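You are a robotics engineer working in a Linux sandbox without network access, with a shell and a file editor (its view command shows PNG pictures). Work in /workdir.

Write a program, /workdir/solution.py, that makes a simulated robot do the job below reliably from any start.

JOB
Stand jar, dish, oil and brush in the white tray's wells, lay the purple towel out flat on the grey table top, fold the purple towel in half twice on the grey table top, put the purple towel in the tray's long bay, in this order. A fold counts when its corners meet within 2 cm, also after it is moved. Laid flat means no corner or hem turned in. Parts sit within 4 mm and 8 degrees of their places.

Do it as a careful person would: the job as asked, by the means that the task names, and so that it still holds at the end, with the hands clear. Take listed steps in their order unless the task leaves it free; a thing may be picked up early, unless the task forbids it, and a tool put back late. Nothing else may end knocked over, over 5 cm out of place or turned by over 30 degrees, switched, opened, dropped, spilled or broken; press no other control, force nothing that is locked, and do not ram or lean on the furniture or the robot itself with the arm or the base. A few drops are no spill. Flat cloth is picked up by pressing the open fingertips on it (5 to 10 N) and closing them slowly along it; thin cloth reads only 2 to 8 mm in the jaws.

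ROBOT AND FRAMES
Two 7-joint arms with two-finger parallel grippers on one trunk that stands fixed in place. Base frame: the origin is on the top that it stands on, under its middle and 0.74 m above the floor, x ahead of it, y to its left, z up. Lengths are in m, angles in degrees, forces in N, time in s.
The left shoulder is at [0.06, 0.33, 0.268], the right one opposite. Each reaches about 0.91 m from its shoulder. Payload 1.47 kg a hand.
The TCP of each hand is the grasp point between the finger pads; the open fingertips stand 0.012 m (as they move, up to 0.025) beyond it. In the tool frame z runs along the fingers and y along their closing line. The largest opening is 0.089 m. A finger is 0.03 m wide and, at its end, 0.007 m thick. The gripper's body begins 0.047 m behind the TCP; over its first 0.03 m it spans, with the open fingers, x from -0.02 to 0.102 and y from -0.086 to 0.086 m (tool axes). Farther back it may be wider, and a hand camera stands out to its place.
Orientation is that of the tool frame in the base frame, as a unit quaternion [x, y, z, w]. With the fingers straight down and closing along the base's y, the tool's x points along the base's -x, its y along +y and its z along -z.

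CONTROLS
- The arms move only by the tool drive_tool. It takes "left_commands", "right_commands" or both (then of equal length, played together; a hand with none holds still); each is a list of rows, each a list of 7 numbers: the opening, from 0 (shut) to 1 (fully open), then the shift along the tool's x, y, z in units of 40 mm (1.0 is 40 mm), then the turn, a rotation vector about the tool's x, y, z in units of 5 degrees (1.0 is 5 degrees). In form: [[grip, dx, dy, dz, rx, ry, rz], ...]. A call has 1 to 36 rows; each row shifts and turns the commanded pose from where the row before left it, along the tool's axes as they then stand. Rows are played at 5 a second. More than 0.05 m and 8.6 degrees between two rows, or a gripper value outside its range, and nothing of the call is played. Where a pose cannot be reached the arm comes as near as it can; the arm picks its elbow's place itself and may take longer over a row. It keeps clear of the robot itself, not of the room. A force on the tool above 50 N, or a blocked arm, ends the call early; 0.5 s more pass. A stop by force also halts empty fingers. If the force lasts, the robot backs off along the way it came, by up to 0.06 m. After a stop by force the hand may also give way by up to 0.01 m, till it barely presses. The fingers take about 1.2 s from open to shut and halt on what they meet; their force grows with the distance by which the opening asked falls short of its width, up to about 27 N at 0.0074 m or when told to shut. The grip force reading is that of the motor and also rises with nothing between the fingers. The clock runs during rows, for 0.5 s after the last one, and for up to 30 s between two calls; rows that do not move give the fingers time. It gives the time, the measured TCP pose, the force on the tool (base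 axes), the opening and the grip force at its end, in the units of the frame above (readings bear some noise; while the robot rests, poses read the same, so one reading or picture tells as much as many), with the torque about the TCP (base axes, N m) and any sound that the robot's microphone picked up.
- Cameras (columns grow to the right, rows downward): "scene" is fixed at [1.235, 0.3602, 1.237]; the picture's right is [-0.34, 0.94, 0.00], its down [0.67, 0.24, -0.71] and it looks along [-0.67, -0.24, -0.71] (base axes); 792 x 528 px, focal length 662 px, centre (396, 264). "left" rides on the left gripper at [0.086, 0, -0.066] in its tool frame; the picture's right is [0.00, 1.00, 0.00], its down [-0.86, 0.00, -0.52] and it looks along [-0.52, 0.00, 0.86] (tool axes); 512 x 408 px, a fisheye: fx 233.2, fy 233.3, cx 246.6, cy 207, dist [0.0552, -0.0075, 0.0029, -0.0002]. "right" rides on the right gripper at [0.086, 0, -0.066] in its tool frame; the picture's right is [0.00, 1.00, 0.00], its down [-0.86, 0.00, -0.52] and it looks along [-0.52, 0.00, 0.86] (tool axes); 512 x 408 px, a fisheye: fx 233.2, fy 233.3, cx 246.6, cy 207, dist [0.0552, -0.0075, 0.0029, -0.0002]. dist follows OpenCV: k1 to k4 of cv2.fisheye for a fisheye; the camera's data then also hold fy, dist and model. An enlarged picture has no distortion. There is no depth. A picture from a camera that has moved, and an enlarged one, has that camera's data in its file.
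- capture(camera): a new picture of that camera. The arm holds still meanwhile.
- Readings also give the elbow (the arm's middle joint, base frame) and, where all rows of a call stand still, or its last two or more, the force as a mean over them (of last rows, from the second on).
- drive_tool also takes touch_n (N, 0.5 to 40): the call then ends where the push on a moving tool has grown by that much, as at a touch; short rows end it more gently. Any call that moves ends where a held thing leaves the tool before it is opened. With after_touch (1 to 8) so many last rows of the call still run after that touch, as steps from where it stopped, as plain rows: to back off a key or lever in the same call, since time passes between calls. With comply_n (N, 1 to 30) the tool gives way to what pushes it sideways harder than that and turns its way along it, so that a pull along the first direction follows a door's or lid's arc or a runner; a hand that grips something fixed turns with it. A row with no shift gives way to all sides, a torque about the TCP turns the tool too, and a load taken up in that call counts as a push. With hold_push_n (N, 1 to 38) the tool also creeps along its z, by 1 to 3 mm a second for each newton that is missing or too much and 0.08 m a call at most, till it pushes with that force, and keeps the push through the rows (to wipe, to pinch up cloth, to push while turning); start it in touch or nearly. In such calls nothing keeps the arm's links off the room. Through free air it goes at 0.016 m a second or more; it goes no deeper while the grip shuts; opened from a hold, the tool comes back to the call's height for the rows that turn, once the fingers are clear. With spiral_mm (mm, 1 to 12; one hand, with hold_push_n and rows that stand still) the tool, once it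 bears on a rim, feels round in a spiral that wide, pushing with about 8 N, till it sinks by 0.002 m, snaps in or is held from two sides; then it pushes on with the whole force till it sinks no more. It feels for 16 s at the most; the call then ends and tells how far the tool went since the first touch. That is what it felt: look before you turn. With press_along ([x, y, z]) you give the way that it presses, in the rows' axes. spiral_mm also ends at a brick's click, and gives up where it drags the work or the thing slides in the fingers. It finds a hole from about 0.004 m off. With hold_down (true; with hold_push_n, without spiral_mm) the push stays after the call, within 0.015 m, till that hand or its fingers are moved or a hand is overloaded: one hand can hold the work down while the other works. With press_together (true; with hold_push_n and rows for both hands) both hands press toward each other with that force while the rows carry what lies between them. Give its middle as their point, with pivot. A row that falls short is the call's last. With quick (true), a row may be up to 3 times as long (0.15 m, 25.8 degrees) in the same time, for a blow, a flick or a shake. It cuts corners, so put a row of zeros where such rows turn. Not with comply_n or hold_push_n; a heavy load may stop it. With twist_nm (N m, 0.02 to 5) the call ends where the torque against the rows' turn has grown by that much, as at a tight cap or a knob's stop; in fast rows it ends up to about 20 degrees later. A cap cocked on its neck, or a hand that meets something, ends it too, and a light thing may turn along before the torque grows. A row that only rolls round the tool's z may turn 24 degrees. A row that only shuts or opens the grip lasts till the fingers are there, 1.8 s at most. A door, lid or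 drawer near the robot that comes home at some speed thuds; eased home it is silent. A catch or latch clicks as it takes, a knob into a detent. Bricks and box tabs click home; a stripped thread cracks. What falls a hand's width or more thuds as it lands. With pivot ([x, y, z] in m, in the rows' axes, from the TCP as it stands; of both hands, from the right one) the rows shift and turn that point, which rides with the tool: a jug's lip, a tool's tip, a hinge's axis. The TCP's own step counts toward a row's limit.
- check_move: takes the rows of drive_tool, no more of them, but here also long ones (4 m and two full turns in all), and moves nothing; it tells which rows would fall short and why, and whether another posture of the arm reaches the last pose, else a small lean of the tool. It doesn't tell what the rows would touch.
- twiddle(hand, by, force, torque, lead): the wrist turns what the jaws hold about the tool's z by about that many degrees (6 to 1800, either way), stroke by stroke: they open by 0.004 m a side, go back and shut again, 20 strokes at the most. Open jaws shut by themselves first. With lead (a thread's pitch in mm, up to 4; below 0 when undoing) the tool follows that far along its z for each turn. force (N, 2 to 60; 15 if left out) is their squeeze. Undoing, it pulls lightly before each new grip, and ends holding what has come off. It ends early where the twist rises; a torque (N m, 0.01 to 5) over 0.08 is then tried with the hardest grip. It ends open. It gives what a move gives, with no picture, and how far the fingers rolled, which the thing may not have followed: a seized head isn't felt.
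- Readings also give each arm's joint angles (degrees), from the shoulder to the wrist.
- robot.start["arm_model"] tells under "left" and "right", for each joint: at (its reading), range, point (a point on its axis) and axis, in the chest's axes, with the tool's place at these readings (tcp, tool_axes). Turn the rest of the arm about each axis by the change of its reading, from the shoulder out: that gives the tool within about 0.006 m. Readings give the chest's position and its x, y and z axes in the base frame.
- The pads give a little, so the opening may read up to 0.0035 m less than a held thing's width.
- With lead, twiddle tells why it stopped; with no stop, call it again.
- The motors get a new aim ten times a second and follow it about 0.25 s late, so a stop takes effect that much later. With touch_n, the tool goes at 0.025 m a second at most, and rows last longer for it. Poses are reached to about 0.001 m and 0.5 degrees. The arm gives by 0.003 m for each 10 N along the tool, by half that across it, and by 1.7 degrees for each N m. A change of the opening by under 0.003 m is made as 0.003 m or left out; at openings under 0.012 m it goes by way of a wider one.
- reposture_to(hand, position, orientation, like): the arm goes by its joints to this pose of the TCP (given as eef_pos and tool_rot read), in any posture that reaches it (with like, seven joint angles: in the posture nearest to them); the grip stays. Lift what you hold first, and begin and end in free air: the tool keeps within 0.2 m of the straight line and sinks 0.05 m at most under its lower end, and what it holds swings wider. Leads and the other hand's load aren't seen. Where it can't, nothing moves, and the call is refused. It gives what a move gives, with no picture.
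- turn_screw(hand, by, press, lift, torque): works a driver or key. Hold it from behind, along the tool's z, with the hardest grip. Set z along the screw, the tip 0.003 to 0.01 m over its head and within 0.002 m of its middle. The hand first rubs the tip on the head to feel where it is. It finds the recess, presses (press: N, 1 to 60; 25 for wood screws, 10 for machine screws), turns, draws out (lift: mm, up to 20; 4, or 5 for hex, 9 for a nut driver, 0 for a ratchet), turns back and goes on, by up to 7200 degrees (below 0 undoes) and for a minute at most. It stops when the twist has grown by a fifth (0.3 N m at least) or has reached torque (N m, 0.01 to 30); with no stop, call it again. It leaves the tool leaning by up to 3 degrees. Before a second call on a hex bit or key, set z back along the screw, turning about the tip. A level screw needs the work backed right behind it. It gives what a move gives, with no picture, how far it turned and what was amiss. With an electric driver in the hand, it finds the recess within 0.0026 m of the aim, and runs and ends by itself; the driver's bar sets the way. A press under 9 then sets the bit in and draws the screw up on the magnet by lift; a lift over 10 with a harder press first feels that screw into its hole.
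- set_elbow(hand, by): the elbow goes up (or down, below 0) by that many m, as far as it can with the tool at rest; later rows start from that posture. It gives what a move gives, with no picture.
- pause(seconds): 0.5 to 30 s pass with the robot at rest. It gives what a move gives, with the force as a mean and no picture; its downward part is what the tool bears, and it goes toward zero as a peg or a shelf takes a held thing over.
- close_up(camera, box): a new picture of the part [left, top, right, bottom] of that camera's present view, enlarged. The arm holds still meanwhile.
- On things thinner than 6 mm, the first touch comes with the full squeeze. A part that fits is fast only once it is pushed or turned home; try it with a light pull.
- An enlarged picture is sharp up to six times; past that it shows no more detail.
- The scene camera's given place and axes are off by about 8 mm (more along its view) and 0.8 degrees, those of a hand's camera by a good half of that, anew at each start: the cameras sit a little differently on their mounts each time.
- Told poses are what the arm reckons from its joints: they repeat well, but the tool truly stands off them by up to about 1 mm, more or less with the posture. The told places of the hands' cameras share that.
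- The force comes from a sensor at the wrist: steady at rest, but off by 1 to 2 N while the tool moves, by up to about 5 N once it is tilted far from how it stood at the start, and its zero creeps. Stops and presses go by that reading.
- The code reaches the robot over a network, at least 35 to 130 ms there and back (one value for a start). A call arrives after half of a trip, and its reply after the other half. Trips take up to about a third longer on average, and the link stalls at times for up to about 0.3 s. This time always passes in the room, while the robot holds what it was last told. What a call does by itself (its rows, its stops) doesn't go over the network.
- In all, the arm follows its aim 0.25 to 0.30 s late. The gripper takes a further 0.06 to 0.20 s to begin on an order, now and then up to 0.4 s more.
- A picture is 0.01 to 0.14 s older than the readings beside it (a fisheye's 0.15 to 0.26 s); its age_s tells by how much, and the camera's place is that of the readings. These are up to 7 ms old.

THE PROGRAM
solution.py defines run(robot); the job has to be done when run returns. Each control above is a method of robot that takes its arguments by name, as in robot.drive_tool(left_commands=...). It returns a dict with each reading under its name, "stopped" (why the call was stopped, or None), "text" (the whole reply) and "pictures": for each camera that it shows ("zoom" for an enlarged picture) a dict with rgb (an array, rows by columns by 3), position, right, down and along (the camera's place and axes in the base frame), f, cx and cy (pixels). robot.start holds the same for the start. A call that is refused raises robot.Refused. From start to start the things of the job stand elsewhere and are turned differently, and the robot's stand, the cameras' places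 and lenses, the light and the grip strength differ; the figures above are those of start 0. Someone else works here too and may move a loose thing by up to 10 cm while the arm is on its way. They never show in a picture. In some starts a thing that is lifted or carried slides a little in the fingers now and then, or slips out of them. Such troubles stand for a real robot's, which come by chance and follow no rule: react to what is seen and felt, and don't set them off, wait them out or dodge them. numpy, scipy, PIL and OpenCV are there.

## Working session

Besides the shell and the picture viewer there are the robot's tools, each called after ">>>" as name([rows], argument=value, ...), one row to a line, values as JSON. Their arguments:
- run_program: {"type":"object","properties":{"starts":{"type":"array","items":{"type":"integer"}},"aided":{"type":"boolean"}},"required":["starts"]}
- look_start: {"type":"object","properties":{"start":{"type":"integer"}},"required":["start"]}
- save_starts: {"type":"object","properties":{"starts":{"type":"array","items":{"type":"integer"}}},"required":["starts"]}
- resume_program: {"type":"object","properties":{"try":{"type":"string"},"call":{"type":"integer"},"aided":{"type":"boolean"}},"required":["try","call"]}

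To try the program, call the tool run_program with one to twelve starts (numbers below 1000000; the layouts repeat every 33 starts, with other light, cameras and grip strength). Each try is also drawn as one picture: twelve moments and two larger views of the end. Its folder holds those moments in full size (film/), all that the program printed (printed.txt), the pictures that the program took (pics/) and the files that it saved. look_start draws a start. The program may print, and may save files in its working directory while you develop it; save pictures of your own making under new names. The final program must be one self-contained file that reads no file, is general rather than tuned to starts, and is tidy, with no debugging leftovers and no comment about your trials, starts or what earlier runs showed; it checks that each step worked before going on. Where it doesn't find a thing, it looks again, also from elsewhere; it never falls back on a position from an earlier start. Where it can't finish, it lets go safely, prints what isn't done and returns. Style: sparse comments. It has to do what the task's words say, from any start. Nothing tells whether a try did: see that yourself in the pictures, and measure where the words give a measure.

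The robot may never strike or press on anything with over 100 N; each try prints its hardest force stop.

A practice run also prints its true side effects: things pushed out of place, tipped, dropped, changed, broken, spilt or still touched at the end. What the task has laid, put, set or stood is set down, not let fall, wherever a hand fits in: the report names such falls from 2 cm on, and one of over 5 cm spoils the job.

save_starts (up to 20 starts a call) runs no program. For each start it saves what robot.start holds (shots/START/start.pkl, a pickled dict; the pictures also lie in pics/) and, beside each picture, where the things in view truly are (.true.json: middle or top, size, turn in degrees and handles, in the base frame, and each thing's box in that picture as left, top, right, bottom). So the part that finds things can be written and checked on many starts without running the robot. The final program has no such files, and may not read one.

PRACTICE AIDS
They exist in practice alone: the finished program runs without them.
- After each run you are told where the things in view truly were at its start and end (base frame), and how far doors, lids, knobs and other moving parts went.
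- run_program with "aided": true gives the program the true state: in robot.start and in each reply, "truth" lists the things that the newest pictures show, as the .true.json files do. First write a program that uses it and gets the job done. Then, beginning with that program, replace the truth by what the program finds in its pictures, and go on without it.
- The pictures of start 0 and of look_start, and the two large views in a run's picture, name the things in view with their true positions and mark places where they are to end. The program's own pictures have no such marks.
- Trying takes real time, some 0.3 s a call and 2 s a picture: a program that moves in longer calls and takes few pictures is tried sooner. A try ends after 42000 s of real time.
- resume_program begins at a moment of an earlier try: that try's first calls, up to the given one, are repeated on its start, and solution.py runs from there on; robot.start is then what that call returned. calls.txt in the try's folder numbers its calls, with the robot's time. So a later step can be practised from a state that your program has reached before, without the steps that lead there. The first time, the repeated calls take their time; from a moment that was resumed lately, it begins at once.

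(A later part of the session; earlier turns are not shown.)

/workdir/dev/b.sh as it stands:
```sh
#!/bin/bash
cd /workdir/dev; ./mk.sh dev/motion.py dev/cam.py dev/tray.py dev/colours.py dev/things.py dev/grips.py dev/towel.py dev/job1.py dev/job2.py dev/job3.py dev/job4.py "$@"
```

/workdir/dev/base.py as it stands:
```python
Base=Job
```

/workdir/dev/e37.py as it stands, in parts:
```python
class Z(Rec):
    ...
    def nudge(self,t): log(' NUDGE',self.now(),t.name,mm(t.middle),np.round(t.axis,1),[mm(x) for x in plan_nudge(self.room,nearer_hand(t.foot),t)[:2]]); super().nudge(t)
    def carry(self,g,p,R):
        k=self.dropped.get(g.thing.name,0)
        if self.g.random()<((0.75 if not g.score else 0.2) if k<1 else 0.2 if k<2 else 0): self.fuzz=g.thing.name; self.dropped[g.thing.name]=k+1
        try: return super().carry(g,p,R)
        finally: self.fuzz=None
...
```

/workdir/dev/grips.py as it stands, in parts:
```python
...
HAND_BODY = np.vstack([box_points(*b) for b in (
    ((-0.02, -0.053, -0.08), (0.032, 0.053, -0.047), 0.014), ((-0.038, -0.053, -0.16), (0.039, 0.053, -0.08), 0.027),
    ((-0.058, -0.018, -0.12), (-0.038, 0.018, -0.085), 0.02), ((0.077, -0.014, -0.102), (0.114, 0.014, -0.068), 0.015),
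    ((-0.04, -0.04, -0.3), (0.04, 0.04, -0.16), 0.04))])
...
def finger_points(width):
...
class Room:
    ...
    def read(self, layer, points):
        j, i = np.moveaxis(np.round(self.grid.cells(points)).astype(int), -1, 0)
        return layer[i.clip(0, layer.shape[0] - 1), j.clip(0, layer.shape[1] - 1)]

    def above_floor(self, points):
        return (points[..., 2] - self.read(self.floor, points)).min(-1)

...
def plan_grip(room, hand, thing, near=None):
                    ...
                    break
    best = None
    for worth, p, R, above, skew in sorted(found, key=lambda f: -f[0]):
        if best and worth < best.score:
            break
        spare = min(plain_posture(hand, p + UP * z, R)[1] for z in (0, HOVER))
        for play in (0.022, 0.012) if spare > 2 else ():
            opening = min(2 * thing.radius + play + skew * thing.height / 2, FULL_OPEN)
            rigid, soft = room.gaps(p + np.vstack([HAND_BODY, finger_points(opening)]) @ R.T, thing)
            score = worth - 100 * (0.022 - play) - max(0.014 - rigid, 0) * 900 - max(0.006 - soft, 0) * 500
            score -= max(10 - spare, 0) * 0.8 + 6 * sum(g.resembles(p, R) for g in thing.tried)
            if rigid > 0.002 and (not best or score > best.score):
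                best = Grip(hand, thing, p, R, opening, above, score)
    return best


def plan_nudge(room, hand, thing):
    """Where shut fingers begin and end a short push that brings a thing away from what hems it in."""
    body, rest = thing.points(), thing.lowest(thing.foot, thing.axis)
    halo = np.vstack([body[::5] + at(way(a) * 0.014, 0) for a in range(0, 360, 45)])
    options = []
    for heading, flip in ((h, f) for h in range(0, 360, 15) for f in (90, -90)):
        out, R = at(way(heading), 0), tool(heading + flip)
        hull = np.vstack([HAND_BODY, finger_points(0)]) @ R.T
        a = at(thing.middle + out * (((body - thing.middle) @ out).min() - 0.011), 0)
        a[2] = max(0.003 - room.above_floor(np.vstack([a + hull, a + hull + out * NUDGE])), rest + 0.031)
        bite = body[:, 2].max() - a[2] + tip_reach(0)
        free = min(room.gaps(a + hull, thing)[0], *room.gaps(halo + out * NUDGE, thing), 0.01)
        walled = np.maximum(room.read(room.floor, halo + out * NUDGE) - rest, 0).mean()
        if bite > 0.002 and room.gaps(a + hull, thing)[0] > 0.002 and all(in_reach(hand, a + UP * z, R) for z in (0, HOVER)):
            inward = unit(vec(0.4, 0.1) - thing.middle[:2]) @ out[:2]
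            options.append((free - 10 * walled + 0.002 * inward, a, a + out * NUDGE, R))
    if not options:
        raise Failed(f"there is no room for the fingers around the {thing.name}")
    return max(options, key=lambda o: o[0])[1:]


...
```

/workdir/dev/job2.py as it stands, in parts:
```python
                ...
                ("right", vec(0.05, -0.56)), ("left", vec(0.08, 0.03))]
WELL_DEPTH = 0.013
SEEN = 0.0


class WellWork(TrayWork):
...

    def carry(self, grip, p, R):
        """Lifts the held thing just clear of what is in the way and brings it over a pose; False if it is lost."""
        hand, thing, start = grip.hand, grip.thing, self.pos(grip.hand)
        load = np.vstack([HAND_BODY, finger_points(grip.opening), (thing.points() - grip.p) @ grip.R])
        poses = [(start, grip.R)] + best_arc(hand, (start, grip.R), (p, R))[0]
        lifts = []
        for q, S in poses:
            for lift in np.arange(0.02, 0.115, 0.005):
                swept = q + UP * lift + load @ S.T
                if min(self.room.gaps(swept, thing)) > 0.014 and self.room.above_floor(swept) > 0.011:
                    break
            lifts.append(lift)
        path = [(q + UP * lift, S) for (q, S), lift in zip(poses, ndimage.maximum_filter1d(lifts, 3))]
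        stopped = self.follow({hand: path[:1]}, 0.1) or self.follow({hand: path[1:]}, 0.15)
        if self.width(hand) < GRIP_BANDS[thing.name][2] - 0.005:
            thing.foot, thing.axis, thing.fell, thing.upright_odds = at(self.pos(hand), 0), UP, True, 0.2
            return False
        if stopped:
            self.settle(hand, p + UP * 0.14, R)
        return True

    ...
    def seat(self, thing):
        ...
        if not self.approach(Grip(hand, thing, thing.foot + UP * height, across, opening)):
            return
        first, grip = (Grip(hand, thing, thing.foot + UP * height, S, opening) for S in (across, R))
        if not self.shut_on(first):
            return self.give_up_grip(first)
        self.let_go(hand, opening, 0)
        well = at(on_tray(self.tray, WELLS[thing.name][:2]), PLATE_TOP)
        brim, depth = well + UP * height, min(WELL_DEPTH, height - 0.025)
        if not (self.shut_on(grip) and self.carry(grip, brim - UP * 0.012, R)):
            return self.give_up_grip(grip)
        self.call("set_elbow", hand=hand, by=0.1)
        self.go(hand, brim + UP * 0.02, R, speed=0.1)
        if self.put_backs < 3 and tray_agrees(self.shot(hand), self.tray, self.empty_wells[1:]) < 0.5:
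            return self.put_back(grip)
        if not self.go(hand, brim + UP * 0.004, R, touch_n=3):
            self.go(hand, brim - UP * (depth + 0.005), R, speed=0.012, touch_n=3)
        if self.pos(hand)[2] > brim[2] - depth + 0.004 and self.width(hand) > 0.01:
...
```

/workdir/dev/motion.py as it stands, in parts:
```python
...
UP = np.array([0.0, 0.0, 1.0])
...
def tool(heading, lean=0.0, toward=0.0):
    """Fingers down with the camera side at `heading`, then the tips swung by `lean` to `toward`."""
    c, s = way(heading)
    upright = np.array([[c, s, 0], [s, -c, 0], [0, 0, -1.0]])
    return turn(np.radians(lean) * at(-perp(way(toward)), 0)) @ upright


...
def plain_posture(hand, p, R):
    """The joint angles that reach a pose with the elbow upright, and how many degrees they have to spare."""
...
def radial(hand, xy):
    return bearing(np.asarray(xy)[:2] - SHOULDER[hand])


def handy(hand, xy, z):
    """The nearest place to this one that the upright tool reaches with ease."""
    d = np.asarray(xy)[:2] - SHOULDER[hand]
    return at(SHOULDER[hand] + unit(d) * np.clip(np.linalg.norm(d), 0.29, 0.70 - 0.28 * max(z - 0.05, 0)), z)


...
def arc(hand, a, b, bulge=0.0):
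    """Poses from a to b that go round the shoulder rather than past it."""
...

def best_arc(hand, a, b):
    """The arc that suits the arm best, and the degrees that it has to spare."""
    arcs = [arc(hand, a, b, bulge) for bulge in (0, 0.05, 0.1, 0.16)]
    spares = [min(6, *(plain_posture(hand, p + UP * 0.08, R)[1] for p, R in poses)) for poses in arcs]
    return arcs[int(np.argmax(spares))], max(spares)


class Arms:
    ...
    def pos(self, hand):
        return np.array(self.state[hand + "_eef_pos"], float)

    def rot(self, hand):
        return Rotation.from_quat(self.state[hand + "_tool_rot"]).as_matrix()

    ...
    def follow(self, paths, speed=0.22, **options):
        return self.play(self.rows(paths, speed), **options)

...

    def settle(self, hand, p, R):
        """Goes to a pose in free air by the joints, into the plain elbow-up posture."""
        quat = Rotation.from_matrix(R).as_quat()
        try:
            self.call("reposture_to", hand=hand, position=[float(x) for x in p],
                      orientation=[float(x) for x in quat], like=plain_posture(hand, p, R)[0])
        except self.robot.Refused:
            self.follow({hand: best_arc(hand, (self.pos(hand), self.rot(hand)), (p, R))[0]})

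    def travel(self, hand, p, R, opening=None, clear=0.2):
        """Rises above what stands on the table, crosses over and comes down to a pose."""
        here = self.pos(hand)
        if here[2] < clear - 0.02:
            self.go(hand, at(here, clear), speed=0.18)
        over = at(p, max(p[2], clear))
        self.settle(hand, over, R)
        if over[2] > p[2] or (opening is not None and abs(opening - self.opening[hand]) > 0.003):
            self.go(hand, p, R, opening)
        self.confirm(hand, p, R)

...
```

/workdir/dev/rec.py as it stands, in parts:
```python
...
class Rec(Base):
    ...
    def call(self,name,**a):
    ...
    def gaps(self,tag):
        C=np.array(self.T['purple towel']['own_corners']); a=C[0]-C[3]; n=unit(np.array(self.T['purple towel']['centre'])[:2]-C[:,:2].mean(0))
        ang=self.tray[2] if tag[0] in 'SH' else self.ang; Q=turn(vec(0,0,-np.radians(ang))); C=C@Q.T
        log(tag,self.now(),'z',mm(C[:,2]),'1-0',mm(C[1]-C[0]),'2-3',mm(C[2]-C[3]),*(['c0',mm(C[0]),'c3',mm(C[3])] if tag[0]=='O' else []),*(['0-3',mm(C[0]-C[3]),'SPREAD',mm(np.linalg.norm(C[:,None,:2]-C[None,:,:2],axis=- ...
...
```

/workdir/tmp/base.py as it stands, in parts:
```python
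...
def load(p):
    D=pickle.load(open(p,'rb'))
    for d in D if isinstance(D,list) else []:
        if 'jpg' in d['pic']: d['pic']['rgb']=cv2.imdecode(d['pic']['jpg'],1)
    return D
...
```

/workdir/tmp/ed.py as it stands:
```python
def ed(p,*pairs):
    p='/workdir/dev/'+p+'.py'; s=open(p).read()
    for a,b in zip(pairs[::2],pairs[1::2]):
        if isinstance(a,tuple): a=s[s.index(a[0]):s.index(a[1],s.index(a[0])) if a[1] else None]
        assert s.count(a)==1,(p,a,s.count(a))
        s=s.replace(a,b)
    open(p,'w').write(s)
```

>>> run_program(starts=[0,1,2,4,8,9,12,14,16,19], aided=true)

```text
start 0: the program ran to its end; ended at 1440 s after 810 calls; force stops 0; side effects: none; picture: runs/074_start0/film.png
truly, at the start (base frame, m): manicure tray middle [0.312, 0.238, 0.009], turned -98.0 degrees; hand cream jar middle [0.237, -0.255, 0.024], turned 22.0 degrees; dappen dish middle [0.228, -0.388, 0.02], turned -107.0 degrees; cuticle oil bottle middle [0.316, -0.495, 0.044], turned 0.0 degrees; dust brush middle [0.199, -0.51, 0.013], turned -85.0 degrees; purple towel middle [0.48, -0.365, 0.022], its own corners [[0.4, -0.291, 0.027], [0.607, -0.33, 0.004], [0.48, -0.478, 0.003], [0.477, -0.289, 0.007]], 27% lying open; grey table top top [0.225, -0.05, 0.0], turned 90.0 degrees; tray's long bay top [0.276, 0.243, 0.004], turned -98.0 degrees
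truly, at the end (base frame, m): manicure tray middle [0.395, 0.255, 0.009], turned -1.0 degrees; hand cream jar middle [0.332, 0.391, 0.023], turned 24.0 degrees; dappen dish middle [0.388, 0.389, 0.019], turned -104.0 degrees; cuticle oil bottle middle [0.433, 0.389, 0.042], turned -168.0 degrees; dust brush middle [0.473, 0.388, 0.042], turned 134.0 degrees; purple towel middle [0.48, -0.365, 0.022], its own corners [[0.4, -0.291, 0.027], [0.607, -0.33, 0.004], [0.48, -0.478, 0.003], [0.477, -0.289, 0.007]], 27% lying open; grey table top top [0.225, -0.05, 0.0], turned 90.0 degrees; tray's long bay top [0.394, 0.219, 0.004], turned -1.0 degrees; care board middle [0.279, -0.385, 0.003], turned 93.0 degrees
ok {'jar': 1, 'dish': 1, 'oil': 2, 'brush': 2}

start 1: the program ran to its end; ended at 1147 s after 724 calls; force stops 0; side effects: none; picture: runs/074_start1/film.png
truly, at the start (base frame, m): manicure tray middle [0.381, 0.318, 0.009], turned 128.0 degrees; hand cream jar middle [0.305, -0.239, 0.024], turned 135.0 degrees; dappen dish middle [0.221, -0.237, 0.019], turned -144.0 degrees; cuticle oil bottle middle [0.24, -0.321, 0.044], turned -180.0 degrees; dust brush middle [0.353, -0.425, 0.012], turned 86.0 degrees; purple towel middle [0.481, -0.392, 0.022], its own corners [[0.407, -0.31, 0.027], [0.61, -0.367, 0.004], [0.471, -0.505, 0.003], [0.484, -0.315, 0.007]], 27% lying open; grey table top top [0.225, -0.05, 0.0], turned 90.0 degrees; tray's long bay top [0.41, 0.34, 0.004], turned 128.0 degrees; care board middle [0.265, -0.37, 0.003], turned 90.0 degrees
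truly, at the end (base frame, m): manicure tray middle [0.402, 0.259, 0.009], turned 0.0 degrees; hand cream jar middle [0.337, 0.393, 0.023], turned 124.0 degrees; dappen dish middle [0.393, 0.392, 0.019], turned -72.0 degrees; cuticle oil bottle middle [0.437, 0.392, 0.042], turned -22.0 degrees; dust brush middle [0.041, -0.253, 0.012], turned 94.0 degrees; purple towel middle [0.481, -0.392, 0.021], its own corners [[0.41, -0.311, 0.019], [0.61, -0.367, 0.004], [0.471, -0.505, 0.003], [0.487, -0.319, 0.004]], 27% lying open; grey table top top [0.225, -0.05, 0.0], turned 90.0 degrees; tray's long bay top [0.401, 0.223, 0.004], turned 0.0 degrees; care board middle [0.265, -0.37, 0.003], turned 90.0 degrees
truly, parts that move: first divider vane turns from -36 (shut) to 36 (open) degrees: 0 at the start, 0 to 0 on the way, 0 at the end; fourth divider vane turns from -36 (shut) to 36 (open) degrees: 0 at the start, 0 to 0 on the way, 0 at the end; fifth divider vane turns from -36 (shut) to 36 (open) degrees: 0 at the start, 0 to 0 on the way, 0 at the end; third divider vane turns from -36 (shut) to 36 (open) degrees: 0 at the start, 0 to 0 on the way, 0 at the end; sixth divider vane turns from -36 (shut) to 36 (open) degrees: 0 at the start, 0 to 0 on the way, 0 at the end; second divider vane turns from -36 (shut) to 36 (open) degrees: 0 at the start, 0 to 0 on the way, 0 at the end
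the brush is nowhere to be seen {'jar': 1, 'dish': 2, 'oil': 1, 'brush': 1}

start 2: the program ran to its end; ended at 1049 s after 648 calls; force stops 0; side effects: care brush on the floor; picture: runs/074_start2/film.png
truly, at the start (base frame, m): manicure tray middle [0.451, 0.306, 0.009], turned 164.0 degrees; hand cream jar middle [0.268, -0.288, 0.025], turned 87.0 degrees; dappen dish middle [0.299, -0.407, 0.021], turned 96.0 degrees; cuticle oil bottle middle [0.247, -0.351, 0.044], turned 55.0 degrees; dust brush middle [0.174, -0.485, 0.012], turned 73.0 degrees; purple towel middle [0.473, -0.371, 0.022], its own corners [[0.4, -0.289, 0.027], [0.603, -0.349, 0.004], [0.461, -0.484, 0.003], [0.477, -0.295, 0.007]], 28% lying open; grey table top top [0.225, -0.05, 0.0], turned 90.0 degrees; tray's long bay top [0.461, 0.341, 0.004], turned 164.0 degrees; care board middle [0.263, -0.373, 0.003], turned 87.0 degrees
truly, at the end (base frame, m): manicure tray middle [0.399, 0.259, 0.009], turned 0.0 degrees; hand cream jar middle [0.333, 0.392, 0.023], turned 88.0 degrees; dappen dish middle [0.39, 0.392, 0.019], turned 95.0 degrees; cuticle oil bottle middle [0.434, 0.392, 0.042], turned 90.0 degrees; dust brush middle [0.418, 0.102, -0.727], turned 138.0 degrees; purple towel middle [0.473, -0.371, 0.022], its own corners [[0.4, -0.289, 0.027], [0.603, -0.349, 0.004], [0.461, -0.484, 0.003], [0.477, -0.295, 0.007]], 28% lying open; grey table top top [0.225, -0.05, 0.0], turned 90.0 degrees; tray's long bay top [0.399, 0.223, 0.004], turned 0.0 degrees; care board middle [0.263, -0.373, 0.003], turned 87.0 degrees
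truly, parts that move: first divider vane turns from -36 (shut) to 36 (open) degrees: 0 at the start, 0 to 0 on the way, 0 at the end; fourth divider vane turns from -36 (shut) to 36 (open) degrees: 0 at the start, 0 to 0 on the way, 0 at the end; fifth divider vane turns from -36 (shut) to 36 (open) degrees: 0 at the start, 0 to 0 on the way, 0 at the end; third divider vane turns from -36 (shut) to 36 (open) degrees: 0 at the start, 0 to 0 on the way, 0 at the end; sixth divider vane turns from -36 (shut) to 36 (open) degrees: 0 at the start, 0 to 0 on the way, 0 at the end; second divider vane turns from -36 (shut) to 36 (open) degrees: 0 at the start, 0 to 0 on the way, 0 at the end
the brush is nowhere to be seen {'jar': 1, 'dish': 1, 'oil': 1, 'brush': 1}

start 4: the program ran to its end; ended at 713 s after 383 calls; force stops 0; side effects: none; picture: runs/074_start4/film.png
truly, at the start (base frame, m): manicure tray middle [0.322, 0.293, 0.009], turned -109.0 degrees; hand cream jar middle [0.225, -0.28, 0.025], turned 108.0 degrees; dappen dish middle [0.232, -0.465, 0.02], turned 86.0 degrees; cuticle oil bottle middle [0.21, -0.355, 0.044], turned 161.0 degrees; dust brush middle [0.296, -0.449, 0.044], turned -155.0 degrees; purple towel middle [0.451, -0.332, 0.022], its own corners [[0.358, -0.274, 0.027], [0.57, -0.274, 0.004], [0.472, -0.444, 0.003], [0.434, -0.258, 0.007]], 27% lying open; grey table top top [0.225, -0.05, 0.0], turned 90.0 degrees; tray's long bay top [0.288, 0.304, 0.004], turned -109.0 degrees
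truly, at the end (base frame, m): manicure tray middle [0.4, 0.258, 0.009], turned 0.0 degrees; hand cream jar middle [0.334, 0.392, 0.023], turned 107.0 degrees; dappen dish middle [0.392, 0.391, 0.019], turned 49.0 degrees; cuticle oil bottle middle [0.435, 0.392, 0.042], turned -61.0 degrees; dust brush middle [0.475, 0.392, 0.042], turned -153.0 degrees; purple towel middle [0.451, -0.332, 0.022], its own corners [[0.362, -0.273, 0.027], [0.57, -0.274, 0.004], [0.472, -0.444, 0.003], [0.434, -0.258, 0.006]], 27% lying open; grey table top top [0.225, -0.05, 0.0], turned 90.0 degrees; tray's long bay top [0.4, 0.222, 0.004], turned 0.0 degrees; care board middle [0.251, -0.36, 0.003], turned 108.0 degrees
ok {'jar': 1, 'oil': 2}

start 8: the program ran to its end; ended at 808 s after 455 calls; force stops 0; side effects: none; picture: runs/074_start8/film.png
truly, at the start (base frame, m): manicure tray middle [0.355, 0.228, 0.009], turned -92.0 degrees; hand cream jar middle [0.284, -0.233, 0.023], turned -111.0 degrees; dappen dish middle [0.275, -0.4, 0.021], turned -103.0 degrees; cuticle oil bottle middle [0.224, -0.48, 0.044], turned -179.0 degrees; dust brush middle [0.29, -0.303, 0.044], turned -143.0 degrees; purple towel middle [0.45, -0.348, 0.022], its own corners [[0.364, -0.281, 0.027], [0.574, -0.303, 0.004], [0.46, -0.461, 0.003], [0.441, -0.273, 0.007]], 27% lying open; grey table top top [0.225, -0.05, 0.0], turned 90.0 degrees; tray's long bay top [0.319, 0.23, 0.004], turned -92.0 degrees; care board middle [0.265, -0.37, 0.003], turned 90.0 degrees
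truly, at the end (base frame, m): manicure tray middle [0.401, 0.258, 0.009], turned 0.0 degrees; hand cream jar middle [0.338, 0.393, 0.023], turned -124.0 degrees; dappen dish middle [0.393, 0.392, 0.019], turned -103.0 degrees; cuticle oil bottle middle [0.438, 0.392, 0.042], turned 174.0 degrees; dust brush middle [0.478, 0.391, 0.042], turned -69.0 degrees; purple towel middle [0.45, -0.348, 0.022], its own corners [[0.364, -0.281, 0.027], [0.574, -0.303, 0.004], [0.46, -0.461, 0.003], [0.441, -0.273, 0.007]], 27% lying open; grey table top top [0.225, -0.05, 0.0], turned 90.0 degrees; tray's long bay top [0.401, 0.222, 0.004], turned 0.0 degrees; care board middle [0.265, -0.37, 0.003], turned 90.0 degrees
ok {'jar': 1, 'oil': 1, 'brush': 2}

start 9: the program ran to its end; ended at 727 s after 403 calls; force stops 0; side effects: none; picture: runs/074_start9/film.png
truly, at the start (base frame, m): manicure tray middle [0.366, 0.306, 0.009], turned -130.0 degrees; hand cream jar middle [0.224, -0.309, 0.025], turned 15.0 degrees; dappen dish middle [0.245, -0.386, 0.021], turned 177.0 degrees; cuticle oil bottle middle [0.181, -0.524, 0.013], turned -90.0 degrees; dust brush middle [0.318, -0.395, 0.038], turned -108.0 degrees; purple towel middle [0.48, -0.375, 0.022], its own corners [[0.395, -0.306, 0.027], [0.605, -0.331, 0.004], [0.488, -0.488, 0.003], [0.472, -0.299, 0.007]], 27% lying open; grey table top top [0.225, -0.05, 0.0], turned 90.0 degrees; tray's long bay top [0.338, 0.329, 0.004], turned -130.0 degrees; care board middle [0.26, -0.381, 0.003], turned 94.0 degrees
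truly, at the end (base frame, m): manicure tray middle [0.4, 0.26, 0.009], turned 0.0 degrees; hand cream jar middle [0.333, 0.393, 0.023], turned 12.0 degrees; dappen dish middle [0.391, 0.393, 0.019], turned 155.0 degrees; cuticle oil bottle middle [0.435, 0.392, 0.042], turned 166.0 degrees; dust brush middle [0.476, 0.393, 0.042], turned -109.0 degrees; purple towel middle [0.481, -0.375, 0.022], its own corners [[0.396, -0.306, 0.026], [0.605, -0.331, 0.004], [0.488, -0.488, 0.003], [0.472, -0.299, 0.007]], 27% lying open; grey table top top [0.225, -0.05, 0.0], turned 90.0 degrees; tray's long bay top [0.4, 0.224, 0.004], turned 0.0 degrees; care board middle [0.26, -0.381, 0.003], turned 94.0 degrees
ok {'jar': 1, 'dish': 2, 'oil': 1}

start 12: the program ran to its end; ended at 796 s after 446 calls; force stops 0; side effects: none; picture: runs/074_start12/film.png
truly, at the start (base frame, m): manicure tray middle [0.436, 0.254, 0.009], turned -1.0 degrees; hand cream jar middle [0.244, -0.257, 0.025], turned 124.0 degrees; dappen dish middle [0.214, -0.489, 0.02], turned -167.0 degrees; cuticle oil bottle middle [0.3, -0.347, 0.044], turned 16.0 degrees; dust brush middle [0.308, -0.413, 0.038], turned -156.0 degrees; purple towel middle [0.466, -0.383, 0.022], its own corners [[0.399, -0.296, 0.027], [0.597, -0.37, 0.004], [0.446, -0.495, 0.003], [0.476, -0.308, 0.007]], 27% lying open; grey table top top [0.225, -0.05, 0.0], turned 90.0 degrees; tray's long bay top [0.436, 0.218, 0.004], turned -1.0 degrees; care board middle [0.261, -0.364, 0.003], turned 79.0 degrees
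truly, at the end (base frame, m): manicure tray middle [0.4, 0.26, 0.009], turned 0.0 degrees; hand cream jar middle [0.335, 0.394, 0.023], turned 124.0 degrees; dappen dish middle [0.39, 0.394, 0.019], turned -137.0 degrees; cuticle oil bottle middle [0.435, 0.394, 0.042], turned -144.0 degrees; dust brush middle [0.475, 0.393, 0.042], turned -157.0 degrees; purple towel middle [0.466, -0.383, 0.022], its own corners [[0.399, -0.296, 0.027], [0.597, -0.37, 0.004], [0.446, -0.495, 0.003], [0.476, -0.308, 0.007]], 27% lying open; grey table top top [0.225, -0.05, 0.0], turned 90.0 degrees; tray's long bay top [0.4, 0.224, 0.004], turned 0.0 degrees; right swatch board middle [0.26, 0.4, -0.192], turned 90.0 degrees; care board middle [0.26, -0.364, 0.003], turned 79.0 degrees
ok {'jar': 2, 'dish': 1, 'oil': 2}

start 14: the program ran to its end; ended at 691 s after 360 calls; force stops 0; side effects: none; picture: runs/074_start14/film.png
truly, at the start (base frame, m): manicure tray middle [0.393, 0.223, 0.009], turned -100.0 degrees; hand cream jar middle [0.292, -0.235, 0.025], turned 140.0 degrees; dappen dish middle [0.239, -0.367, 0.021], turned 35.0 degrees; cuticle oil bottle middle [0.356, -0.312, 0.013], turned -75.0 degrees; dust brush middle [0.309, -0.501, 0.012], turned 8.0 degrees; purple towel middle [0.475, -0.396, 0.022], its own corners [[0.413, -0.305, 0.027], [0.607, -0.389, 0.004], [0.45, -0.506, 0.003], [0.489, -0.321, 0.007]], 27% lying open; grey table top top [0.225, -0.05, 0.0], turned 90.0 degrees; tray's long bay top [0.358, 0.229, 0.004], turned -100.0 degrees
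truly, at the end (base frame, m): manicure tray middle [0.399, 0.258, 0.009], turned 0.0 degrees; hand cream jar middle [0.336, 0.393, 0.023], turned 138.0 degrees; dappen dish middle [0.392, 0.393, 0.019], turned 28.0 degrees; cuticle oil bottle middle [0.435, 0.393, 0.042], turned -125.0 degrees; dust brush middle [0.477, 0.391, 0.042], turned -16.0 degrees; purple towel middle [0.475, -0.396, 0.022], its own corners [[0.413, -0.305, 0.027], [0.607, -0.389, 0.004], [0.45, -0.506, 0.003], [0.489, -0.321, 0.007]], 27% lying open; grey table top top [0.225, -0.05, 0.0], turned 90.0 degrees; tray's long bay top [0.399, 0.222, 0.004], turned 0.0 degrees; care board middle [0.272, -0.342, 0.003], turned 102.0 degrees
ok {'jar': 1, 'oil': 1, 'brush': 1}

start 16: the program ran to its end; ended at 912 s after 506 calls; force stops 0; side effects: none; picture: runs/074_start16/film.png
truly, at the start (base frame, m): manicure tray middle [0.358, 0.274, 0.009], turned -3.0 degrees; hand cream jar middle [0.298, -0.252, 0.025], turned 14.0 degrees; dappen dish middle [0.228, -0.389, 0.02], turned 1.0 degrees; cuticle oil bottle middle [0.245, -0.446, 0.044], turned -143.0 degrees; dust brush middle [0.224, -0.29, 0.044], turned 95.0 degrees; purple towel middle [0.458, -0.433, 0.022], its own corners [[0.394, -0.344, 0.027], [0.59, -0.423, 0.004], [0.436, -0.544, 0.003], [0.47, -0.358, 0.007]], 27% lying open; grey table top top [0.225, -0.05, 0.0], turned 90.0 degrees; tray's long bay top [0.355, 0.238, 0.004], turned -3.0 degrees; care board middle [0.276, -0.356, 0.003], turned 97.0 degrees
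truly, at the end (base frame, m): manicure tray middle [0.398, 0.26, 0.009], turned 0.0 degrees; hand cream jar middle [0.334, 0.394, 0.023], turned 44.0 degrees; dappen dish middle [0.389, 0.394, 0.019], turned -32.0 degrees; cuticle oil bottle middle [0.435, 0.393, 0.042], turned -142.0 degrees; dust brush middle [0.473, 0.392, 0.042], turned 69.0 degrees; purple towel middle [0.458, -0.433, 0.022], its own corners [[0.394, -0.344, 0.027], [0.59, -0.423, 0.004], [0.436, -0.544, 0.003], [0.47, -0.358, 0.007]], 27% lying open; grey table top top [0.225, -0.05, 0.0], turned 90.0 degrees; tray's long bay top [0.397, 0.224, 0.004], turned 0.0 degrees; care board middle [0.276, -0.356, 0.003], turned 97.0 degrees
ok {'jar': 1, 'dish': 1, 'brush': 2}

start 19: the program ran to its end; ended at 725 s after 391 calls; force stops 0; side effects: none; picture: runs/074_start19/film.png
truly, at the start (base frame, m): manicure tray middle [0.383, 0.299, 0.009], turned -16.0 degrees; hand cream jar middle [0.316, -0.345, 0.024], turned 153.0 degrees; dappen dish middle [0.265, -0.41, 0.021], turned 90.0 degrees; cuticle oil bottle middle [0.166, -0.447, 0.013], turned 96.0 degrees; dust brush middle [0.349, -0.418, 0.012], turned -87.0 degrees; purple towel middle [0.484, -0.37, 0.022], its own corners [[0.398, -0.302, 0.027], [0.608, -0.326, 0.004], [0.493, -0.483, 0.003], [0.475, -0.295, 0.007]], 27% lying open; grey table top top [0.225, -0.05, 0.0], turned 90.0 degrees; tray's long bay top [0.373, 0.265, 0.004], turned -16.0 degrees
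truly, at the end (base frame, m): manicure tray middle [0.401, 0.264, 0.009], turned 0.0 degrees; hand cream jar middle [0.334, 0.398, 0.023], turned 146.0 degrees; dappen dish middle [0.393, 0.397, 0.019], turned 59.0 degrees; cuticle oil bottle middle [0.437, 0.398, 0.042], turned -144.0 degrees; dust brush middle [0.477, 0.398, 0.042], turned -179.0 degrees; purple towel middle [0.484, -0.37, 0.022], its own corners [[0.399, -0.302, 0.027], [0.608, -0.326, 0.004], [0.493, -0.483, 0.003], [0.475, -0.295, 0.007]], 27% lying open; grey table top top [0.225, -0.05, 0.0], turned 90.0 degrees; tray's long bay top [0.401, 0.228, 0.004], turned 0.0 degrees; care board middle [0.264, -0.37, 0.003], turned 90.0 degrees
ok {'jar': 2, 'dish': 1}
```

```bash
cd /workdir; for s in 0 1 2 4 8 9 12 14 16 19; do echo "== $s"; grep -E "DROP|NUDGE|FEEL|!!|False w|hover False" runs/074_start$s/log.txt | grep -v "held thing left" | cut -c1-150 | sed -E 's/ [0-9]+s [0-9]+m\]/]/'; done
```

```text
== 0
 DROP [95] jar [0.433, 0.271, 0.023] 0
 DROP [182] dish [0.462, 0.287, 0.019] 0
 FEEL [214] False sunk 7 0
 DROP [290] oil [0.449, 0.073, 0.028] 63
 DROP [342] oil [0.43, 0.334, 0.021] 83
 DROP [446] brush [0.47, 0.151, 0.017] 86
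 shut [463] left brush False w 58.0 sc 22 hd 99 lean -22 pitch 67 dz 7.3
 shut [481] left brush False w 58.0 sc 20 hd -81 lean 50 pitch -37 dz 8.5
 shut [499] left brush False w 58.0 sc 20 hd 99 lean -15 pitch 70 dz 8.5
 shut [517] left brush False w 58.0 sc 14 hd -80 lean 50 pitch -38 dz 8.8
 shut [535] left brush False w 63.9 sc 14 hd 109 lean -42 pitch 42 dz 7.4
 shut [553] left brush False w 50.8 sc 10 hd -91 lean 8 pitch -78 dz 7.2
 shut [571] left brush False w 58.0 sc 14 hd 99 lean -15 pitch 69 dz 8.2
 shut [589] left brush False w 58.0 sc 8 hd -80 lean 50 pitch -38 dz 8.3
 shut [607] left brush False w 58.0 sc 6 hd 79 lean 8 pitch 95 dz 5.4
 shut [625] left brush False w 50.8 sc 4 hd -91 lean 8 pitch -80 dz 6.4
 shut [643] left brush False w 58.0 sc 4 hd 99 lean -15 pitch 71 dz 7.0
 shut [661] left brush False w 58.0 sc 2 hd -80 lean 50 pitch -37 dz 8.6
 shut [679] left brush False w 58.0 sc 2 hd -101 lean -22 pitch -110 dz 8.1
 shut [697] left brush False w 58.0 sc 0 hd 79 lean 8 pitch 94 dz 5.1
 DROP [747] brush [0.447, -0.097, 0.013] 86
== 1
 DROP [94] jar [0.451, 0.029, 0.019] 0
 DROP [181] dish [0.451, 0.145, 0.019] 0
 FEEL [213] False sunk 6 0
 hover False dish e[-26, 72, 0] tilt 0/0 False
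 FEEL [274] False sunk 6 0
 DROP [298] dish [0.454, 0.297, 0.022] 90
 FEEL [331] False sunk 7 0
 DROP [381] oil [0.373, -0.221, 0.013] 90
 DROP [458] brush [0.041, -0.253, 0.012] 86
!! failed [545] stand_things the brush is nowhere to be seen @ ['stand_things', 'fill_wells', 'find']
!! failed [634] stand_things the brush is nowhere to be seen @ ['stand_things', 'fill_wells', 'find']
!! failed [723] stand_things the brush is nowhere to be seen @ ['stand_things', 'fill_wells', 'find']
== 2
 DROP [108] jar [0.395, 0.322, 0.023] 0
 DROP [195] dish [0.456, 0.218, 0.019] 0
 FEEL [227] False sunk 7 0
 DROP [277] oil [0.366, -0.271, 0.013] 90
 DROP [380] brush [0.399, 0.084, -0.708] 134
!! failed [469] stand_things the brush is nowhere to be seen @ ['stand_things', 'fill_wells', 'find']
!! failed [558] stand_things the brush is nowhere to be seen @ ['stand_things', 'fill_wells', 'find']
!! failed [647] stand_things the brush is nowhere to be seen @ ['stand_things', 'fill_wells', 'find']
== 4
 DROP [130] jar [0.399, 0.325, 0.023] 0
 DROP [244] oil [0.389, -0.155, 0.013] 90
 DROP [269] oil [0.34, -0.136, 0.013] 90
== 8
 DROP [69] jar [0.329, -0.194, 0.019] 0
 DROP [241] oil [0.473, 0.206, 0.042] 0
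 DROP [328] brush [0.445, 0.213, 0.017] 86
 DROP [406] brush [0.473, -0.028, 0.038] 0
== 9
 DROP [107] jar [0.433, 0.218, 0.023] 0
 DROP [168] dish [0.419, -0.136, 0.015] 0
 FEEL [186] False sunk 8 0
 DROP [210] dish [0.493, 0.102, 0.033] 0
 FEEL [227] False sunk 7 0
 DROP [305] oil [0.477, 0.224, 0.042] 0
== 12
 DROP [68] jar [0.384, -0.137, 0.019] 0
 DROP [104] jar [0.447, 0.187, 0.023] 0
 DROP [165] dish [0.448, -0.167, 0.015] 0
 FEEL [183] False sunk 8 0
 hover False dish e[-25, -79, 1] tilt 0/0 False
 DROP [281] oil [0.443, 0.247, 0.017] 90
 DROP [349] oil [0.462, -0.149, 0.013] 90
== 14
 DROP [95] jar [0.389, 0.327, 0.023] 0
 DROP [208] oil [0.447, -0.119, 0.013] 90
 DROP [311] brush [0.487, -0.009, 0.038] 0
== 16
 DROP [68] jar [0.353, -0.147, 0.019] 0
 shut [124] right dish False w 40.0 sc 18 hd 121 lean 22 pitch 31 dz 0.2
 DROP [165] dish [0.498, -0.065, 0.015] 0
 FEEL [183] False sunk 8 0
 DROP [293] brush [0.522, 0.253, 0.013] 86
 shut [310] left brush False w 64.3 sc 17 hd -112 lean 57 pitch -29 dz 7.7
 NUDGE [323] brush [521, 252, 13] [0.  1.  0.1] [[498, 291, 46], [513, 265, 46]]
 shut [343] left brush False w 50.8 sc 28 hd 81 lean -15 pitch 71 dz 11.1
 shut [361] left brush False w 58.0 sc 23 hd 71 lean -42 pitch 44 dz 12.5
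 shut [379] left brush False w 50.8 sc 22 hd 81 lean -15 pitch 71 dz 10.9
 shut [397] left brush False w 50.8 sc 19 hd -98 lean 42 pitch -44 dz 13.3
 shut [415] left brush False w 58.0 sc 17 hd 71 lean -42 pitch 44 dz 12.2
 DROP [442] brush [0.533, 0.001, 0.013] 86
== 19
 DROP [94] jar [0.43, 0.233, 0.023] 0
 DROP [129] jar [0.395, 0.316, 0.023] 0
 DROP [190] dish [0.421, -0.174, 0.015] 0
 FEEL [208] False sunk 6 0
!! refused [260] reposture_to it found no way there; nothing moved
!! [262] drive_tool stopped in row 16 (right hand): the arm was blocked (forearm on something outside); the commanded pose is now  ['the right
!! [263] drive_tool stopped in row 3 (right hand): the arm was blocked (forearm on something outside); the commanded pose is now t ['the right
!! failed [263] stand_things the right hand did not reach its place @ ['stand_things', 'fill_wells', 'fetch', 'approach', 'travel', 'confirm']
!! [264] drive_tool stopped in row 2 (right hand): the arm was blocked (forearm on something outside); the commanded pose is now t ['the right
!! [265] reposture_to  ['the right forearm leant on something, up to 31 N']
 hover False brush e[25, -25, 25] tilt 0/86 False
```

```bash
cd /workdir; grep -B4 -A1 "DROP.*brush" runs/074_start1/log.txt runs/074_start2/log.txt | cut -d/ -f3 | cut -c9-170; grep -B3 -A16 "refused" runs/074_start19/log.txt | cut -c1-330; python3 - <<'E'
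import pickle,numpy as np
D=pickle.load(open('runs/074_start19/views.pkl','rb'))
for d in D:
    if 190<d['n']<290: s=d['state']; print(d['n'],d['tag'],d['cam'],s['right_eef_pos'],s['right_joint angles'],s['right_elbow'])
E
```

```text
 agrees 0.90
wells [443 794s 13m] [0.4018 0.2584 0.0404] empty ['brush'] | oil e[1, -1, 0] tilt 0
 hover True brush e[0, -1, 1] tilt 86
 shut [452 812s 14m] right brush True w 20.4 sc 28 hd -3 lean -15 pitch 71 dz -0.7
 DROP [458 822s 14m] brush [0.041, -0.253, 0.012] 86
 carried False [426, -46, 31] hd -45 miss [5, -236, 117] j [ -8. -18.  27. 152. -29.  40.  62.]

 shut [348 659s 11m] right brush True w 20.3 sc 15 hd 15 lean 50 pitch -36 dz -0.1
 carried True [457, -55, 41] hd 15 miss [1, -1, 20] j [ -2.  54.  47.  82. -21.  92.  32.]
wells [363 687s 12m] [0.3992 0.2593 0.3176] empty ['brush'] | oil e[0, 1, 0] tilt 0
 hover True brush e[1, -3, 0] tilt 0
 DROP [380 721s 12m] brush [0.399, 0.084, -0.708] 134
 carried False [474, 393, 40] hd 0 miss [41, -140, 98] j [ -1.   5.  11. 126.  -1.  48.  11.]
 hover True brush e[0, 0, 1] tilt 86/86 0.57
 shut [252 458s 8m] right brush True w 20.5 sc 28 hd 6 lean -15 pitch 71 dz -0.3
 carried True [426, -46, 31] hd -45 miss [1, 0, 20] j [ 35.  46.  34. 112. -79. 101. 159.]
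!! refused [260 473s 8m] reposture_to it found no way there; nothing moved
!! [262 477s 8m] drive_tool stopped in row 16 (right hand): the arm was blocked (forearm on something outside); the commanded pose is now  ['the right forearm leant on something, up to 45 N']
!! [263 478s 8m] drive_tool stopped in row 3 (right hand): the arm was blocked (forearm on something outside); the commanded pose is now t ['the right forearm leant on something, up to 42 N']
!! failed [263 478s 8m] stand_things the right hand did not reach its place @ ['stand_things', 'fill_wells', 'fetch', 'approach', 'travel', 'confirm']
!! [264 479s 8m] drive_tool stopped in row 2 (right hand): the arm was blocked (forearm on something outside); the commanded pose is now t ['the right forearm leant on something, up to 38 N']
!! [265 484s 8m] reposture_to  ['the right forearm leant on something, up to 31 N']
tray [268 487s 9m] [0.4001 0.261  0.1357] from None
 hover True oil e[0, 0, 0] tilt 91/90 0.67
 shut [276 508s 9m] right oil True w 25.6 sc 9 hd 26 lean 50 pitch -43 dz 0.4
 carried True [372, 34, 40] hd 49 miss [-2, -1, 69] j [ 22.  56.  46.  69. -26. 111.  19.]
wells [292 539s 9m] [0.4013 0.264  0.229 ] empty ['oil', 'brush'] | dish e[-1, 0, 0] tilt 0/0
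 hover True oil e[0, -1, 0] tilt 0/0 0.26
 agrees 1.00
wells [319 590s 10m] [0.4005 0.2634 0.1962] empty ['brush'] | oil e[-1, -1, 0] tilt 0/0
wells [325 602s 11m] [0.4013 0.264  0.2283] empty ['brush'] | oil e[0, -1, 0] tilt 0/0
 hover False brush e[25, -25, 25] tilt 0/86 False
survey [340 627s 11m] [ 0.44 -0.06] | brush e[-1, 1, 2] tilt 90/86 0.21
196 items right [0.3392, -0.065, 0.2503] [42.0, -17.3, 1.2, 130.9, 0.7, 66.1, -0.7] [0.0318, -0.354, 0.5631]
199 items right [0.4048, -0.1588, 0.25] [26.0, -17.1, 0.4, 130.8, 0.0, 66.3, 0.0] [0.028, -0.3452, 0.5641]
202 items right [0.4404, -0.2679, 0.2497] [9.9, -17.0, -0.6, 130.7, -0.1, 66.2, 0.0] [0.025, -0.337, 0.564]
206 hover left [0.2699, -0.6202, 0.3001] [-52.0, -23.4, -1.7, 127.8, -0.7, 75.8, 0.5] [0.0169, -0.277, 0.5579]
218 hover left [0.2701, -0.6198, 0.3] [-52.0, -23.4, -1.7, 127.8, -0.7, 75.8, 0.6] [0.0169, -0.277, 0.5579]
248 hover right [0.341, -0.4184, 0.1228] [-13.4, -13.4, -0.5, 148.0, -6.1, 60.0, -16.2] [0.0439, -0.326, 0.565]
272 hover right [0.165, -0.4526, 0.1213] [-101.3, -35.0, -5.1, 174.1, 33.4, 79.8, -148.3] [0.08, -0.2061, 0.5381]
```

```bash
cd /workdir; grep -c "refused" runs/06[5-9]_*/log.txt runs/07*/log.txt | grep -v ":0"; cat > tmp/e.py <<'E'
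exec(open('/workdir/tmp/ed.py').read())
ed('motion',('    def settle(self, hand, p, R):','    def travel('),'''    def reposture(self, hand, p, R):
        """Goes to a pose in free air by the joints, into the plain elbow-up posture; False if that is refused."""
        quat = Rotation.from_matrix(R).as_quat()
        try:
            self.call("reposture_to", hand=hand, position=[float(x) for x in p],
                      orientation=[float(x) for x in quat], like=plain_posture(hand, p, R)[0])
        except self.robot.Refused:
            return False
        return True

    def settle(self, hand, p, R):
        """Goes to a pose in free air, if need be by way of poses with a straight wrist."""
        if self.reposture(hand, p, R):
            return
        here = self.pos(hand)
        easy = [handy(hand, q, max(q[2], 0.25)) for q in (here, (here + p) / 2, p)]
        for pose in [(q, tool(radial(hand, q))) for q in easy] + [(p, R)]:
            if not self.reposture(hand, *pose):
                self.follow({hand: best_arc(hand, (self.pos(hand), self.rot(hand)), pose)[0]})

''','''def best_arc(hand, a, b):
    """The arc that suits the arm best, and the degrees that it has to spare."""
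    arcs = [arc(hand, a, b, bulge) for bulge in (0, 0.05, 0.1, 0.16)]
''','''def best_arc(hand, a, b, inward=0.0):
    """The innermost arc that suits the arm, and the degrees that it has to spare."""
    arcs = [arc(hand, a, b, bulge) for bulge in sorted({-inward, 0, 0.05, 0.1, 0.16})]
''')
ed('job2','best_arc(hand, (start, grip.R), (p, R))[0]','best_arc(hand, (start, grip.R), (p, R), inward)[0]',
'def carry(self, grip, p, R):','def carry(self, grip, p, R, inward=0.0):',
'self.carry(grip, brim - UP * 0.012, R))','self.carry(grip, brim - UP * 0.012, R, OVER_BAY))',
'WELL_DEPTH = 0.013\n','WELL_DEPTH = 0.013\nOVER_BAY = 0.075  # takes a load in from the table\'s edge on its way to a well\n')
ed('grips','''            rigid, soft = room.gaps(p + np.vstack([HAND_BODY, finger_points(opening)]) @ R.T, thing)
''','''            hull = p + np.vstack([HAND_BODY, finger_points(opening)]) @ R.T
            rigid, soft = room.gaps(hull, thing)
''','if rigid > 0.002 and (not best','if rigid > 0.002 and room.above_floor(hull) > -0.005 and (not best',
'free - 10 * walled + 0.002 * inward','free - 10 * walled + 0.002 * inward - 0.005 * abs(out @ thing.axis)')
E
python3 tmp/e.py; grep -n -A3 "    def travel" dev/motion.py; cat > dev/v5.py <<'E'
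def carry(self,g,p,R,*a):
    k=self.dropped.get(g.thing.name,0); n={'jar':0,'dish':2,'oil':2,'brush':3}[g.thing.name]
    if k<n and not g.score: self.fuzz=g.thing.name; self.dropped[g.thing.name]=k+1
    try: return Rec.carry(self,g,p,R,*a)
    finally: self.fuzz=None
Z.carry=carry
E
sed -i 's/def carry(self,g,p,R):/def carry(self,g,p,R,*a):/; s/super().carry(g,p,R)/super().carry(g,p,R,*a)/' dev/rec.py dev/e37.py; dev/b.sh dev/base.py dev/rec.py dev/e37.py dev/v5.py
```

```text
runs/069_start22/log.txt:3
runs/074_start19/log.txt:1
245:    def travel(self, hand, p, R, opening=None, clear=0.2):
246-        """Rises above what stands on the table, crosses over and comes down to a pose."""
247-        here = self.pos(hand)
248-        if here[2] < clear - 0.02:
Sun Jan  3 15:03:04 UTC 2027
```

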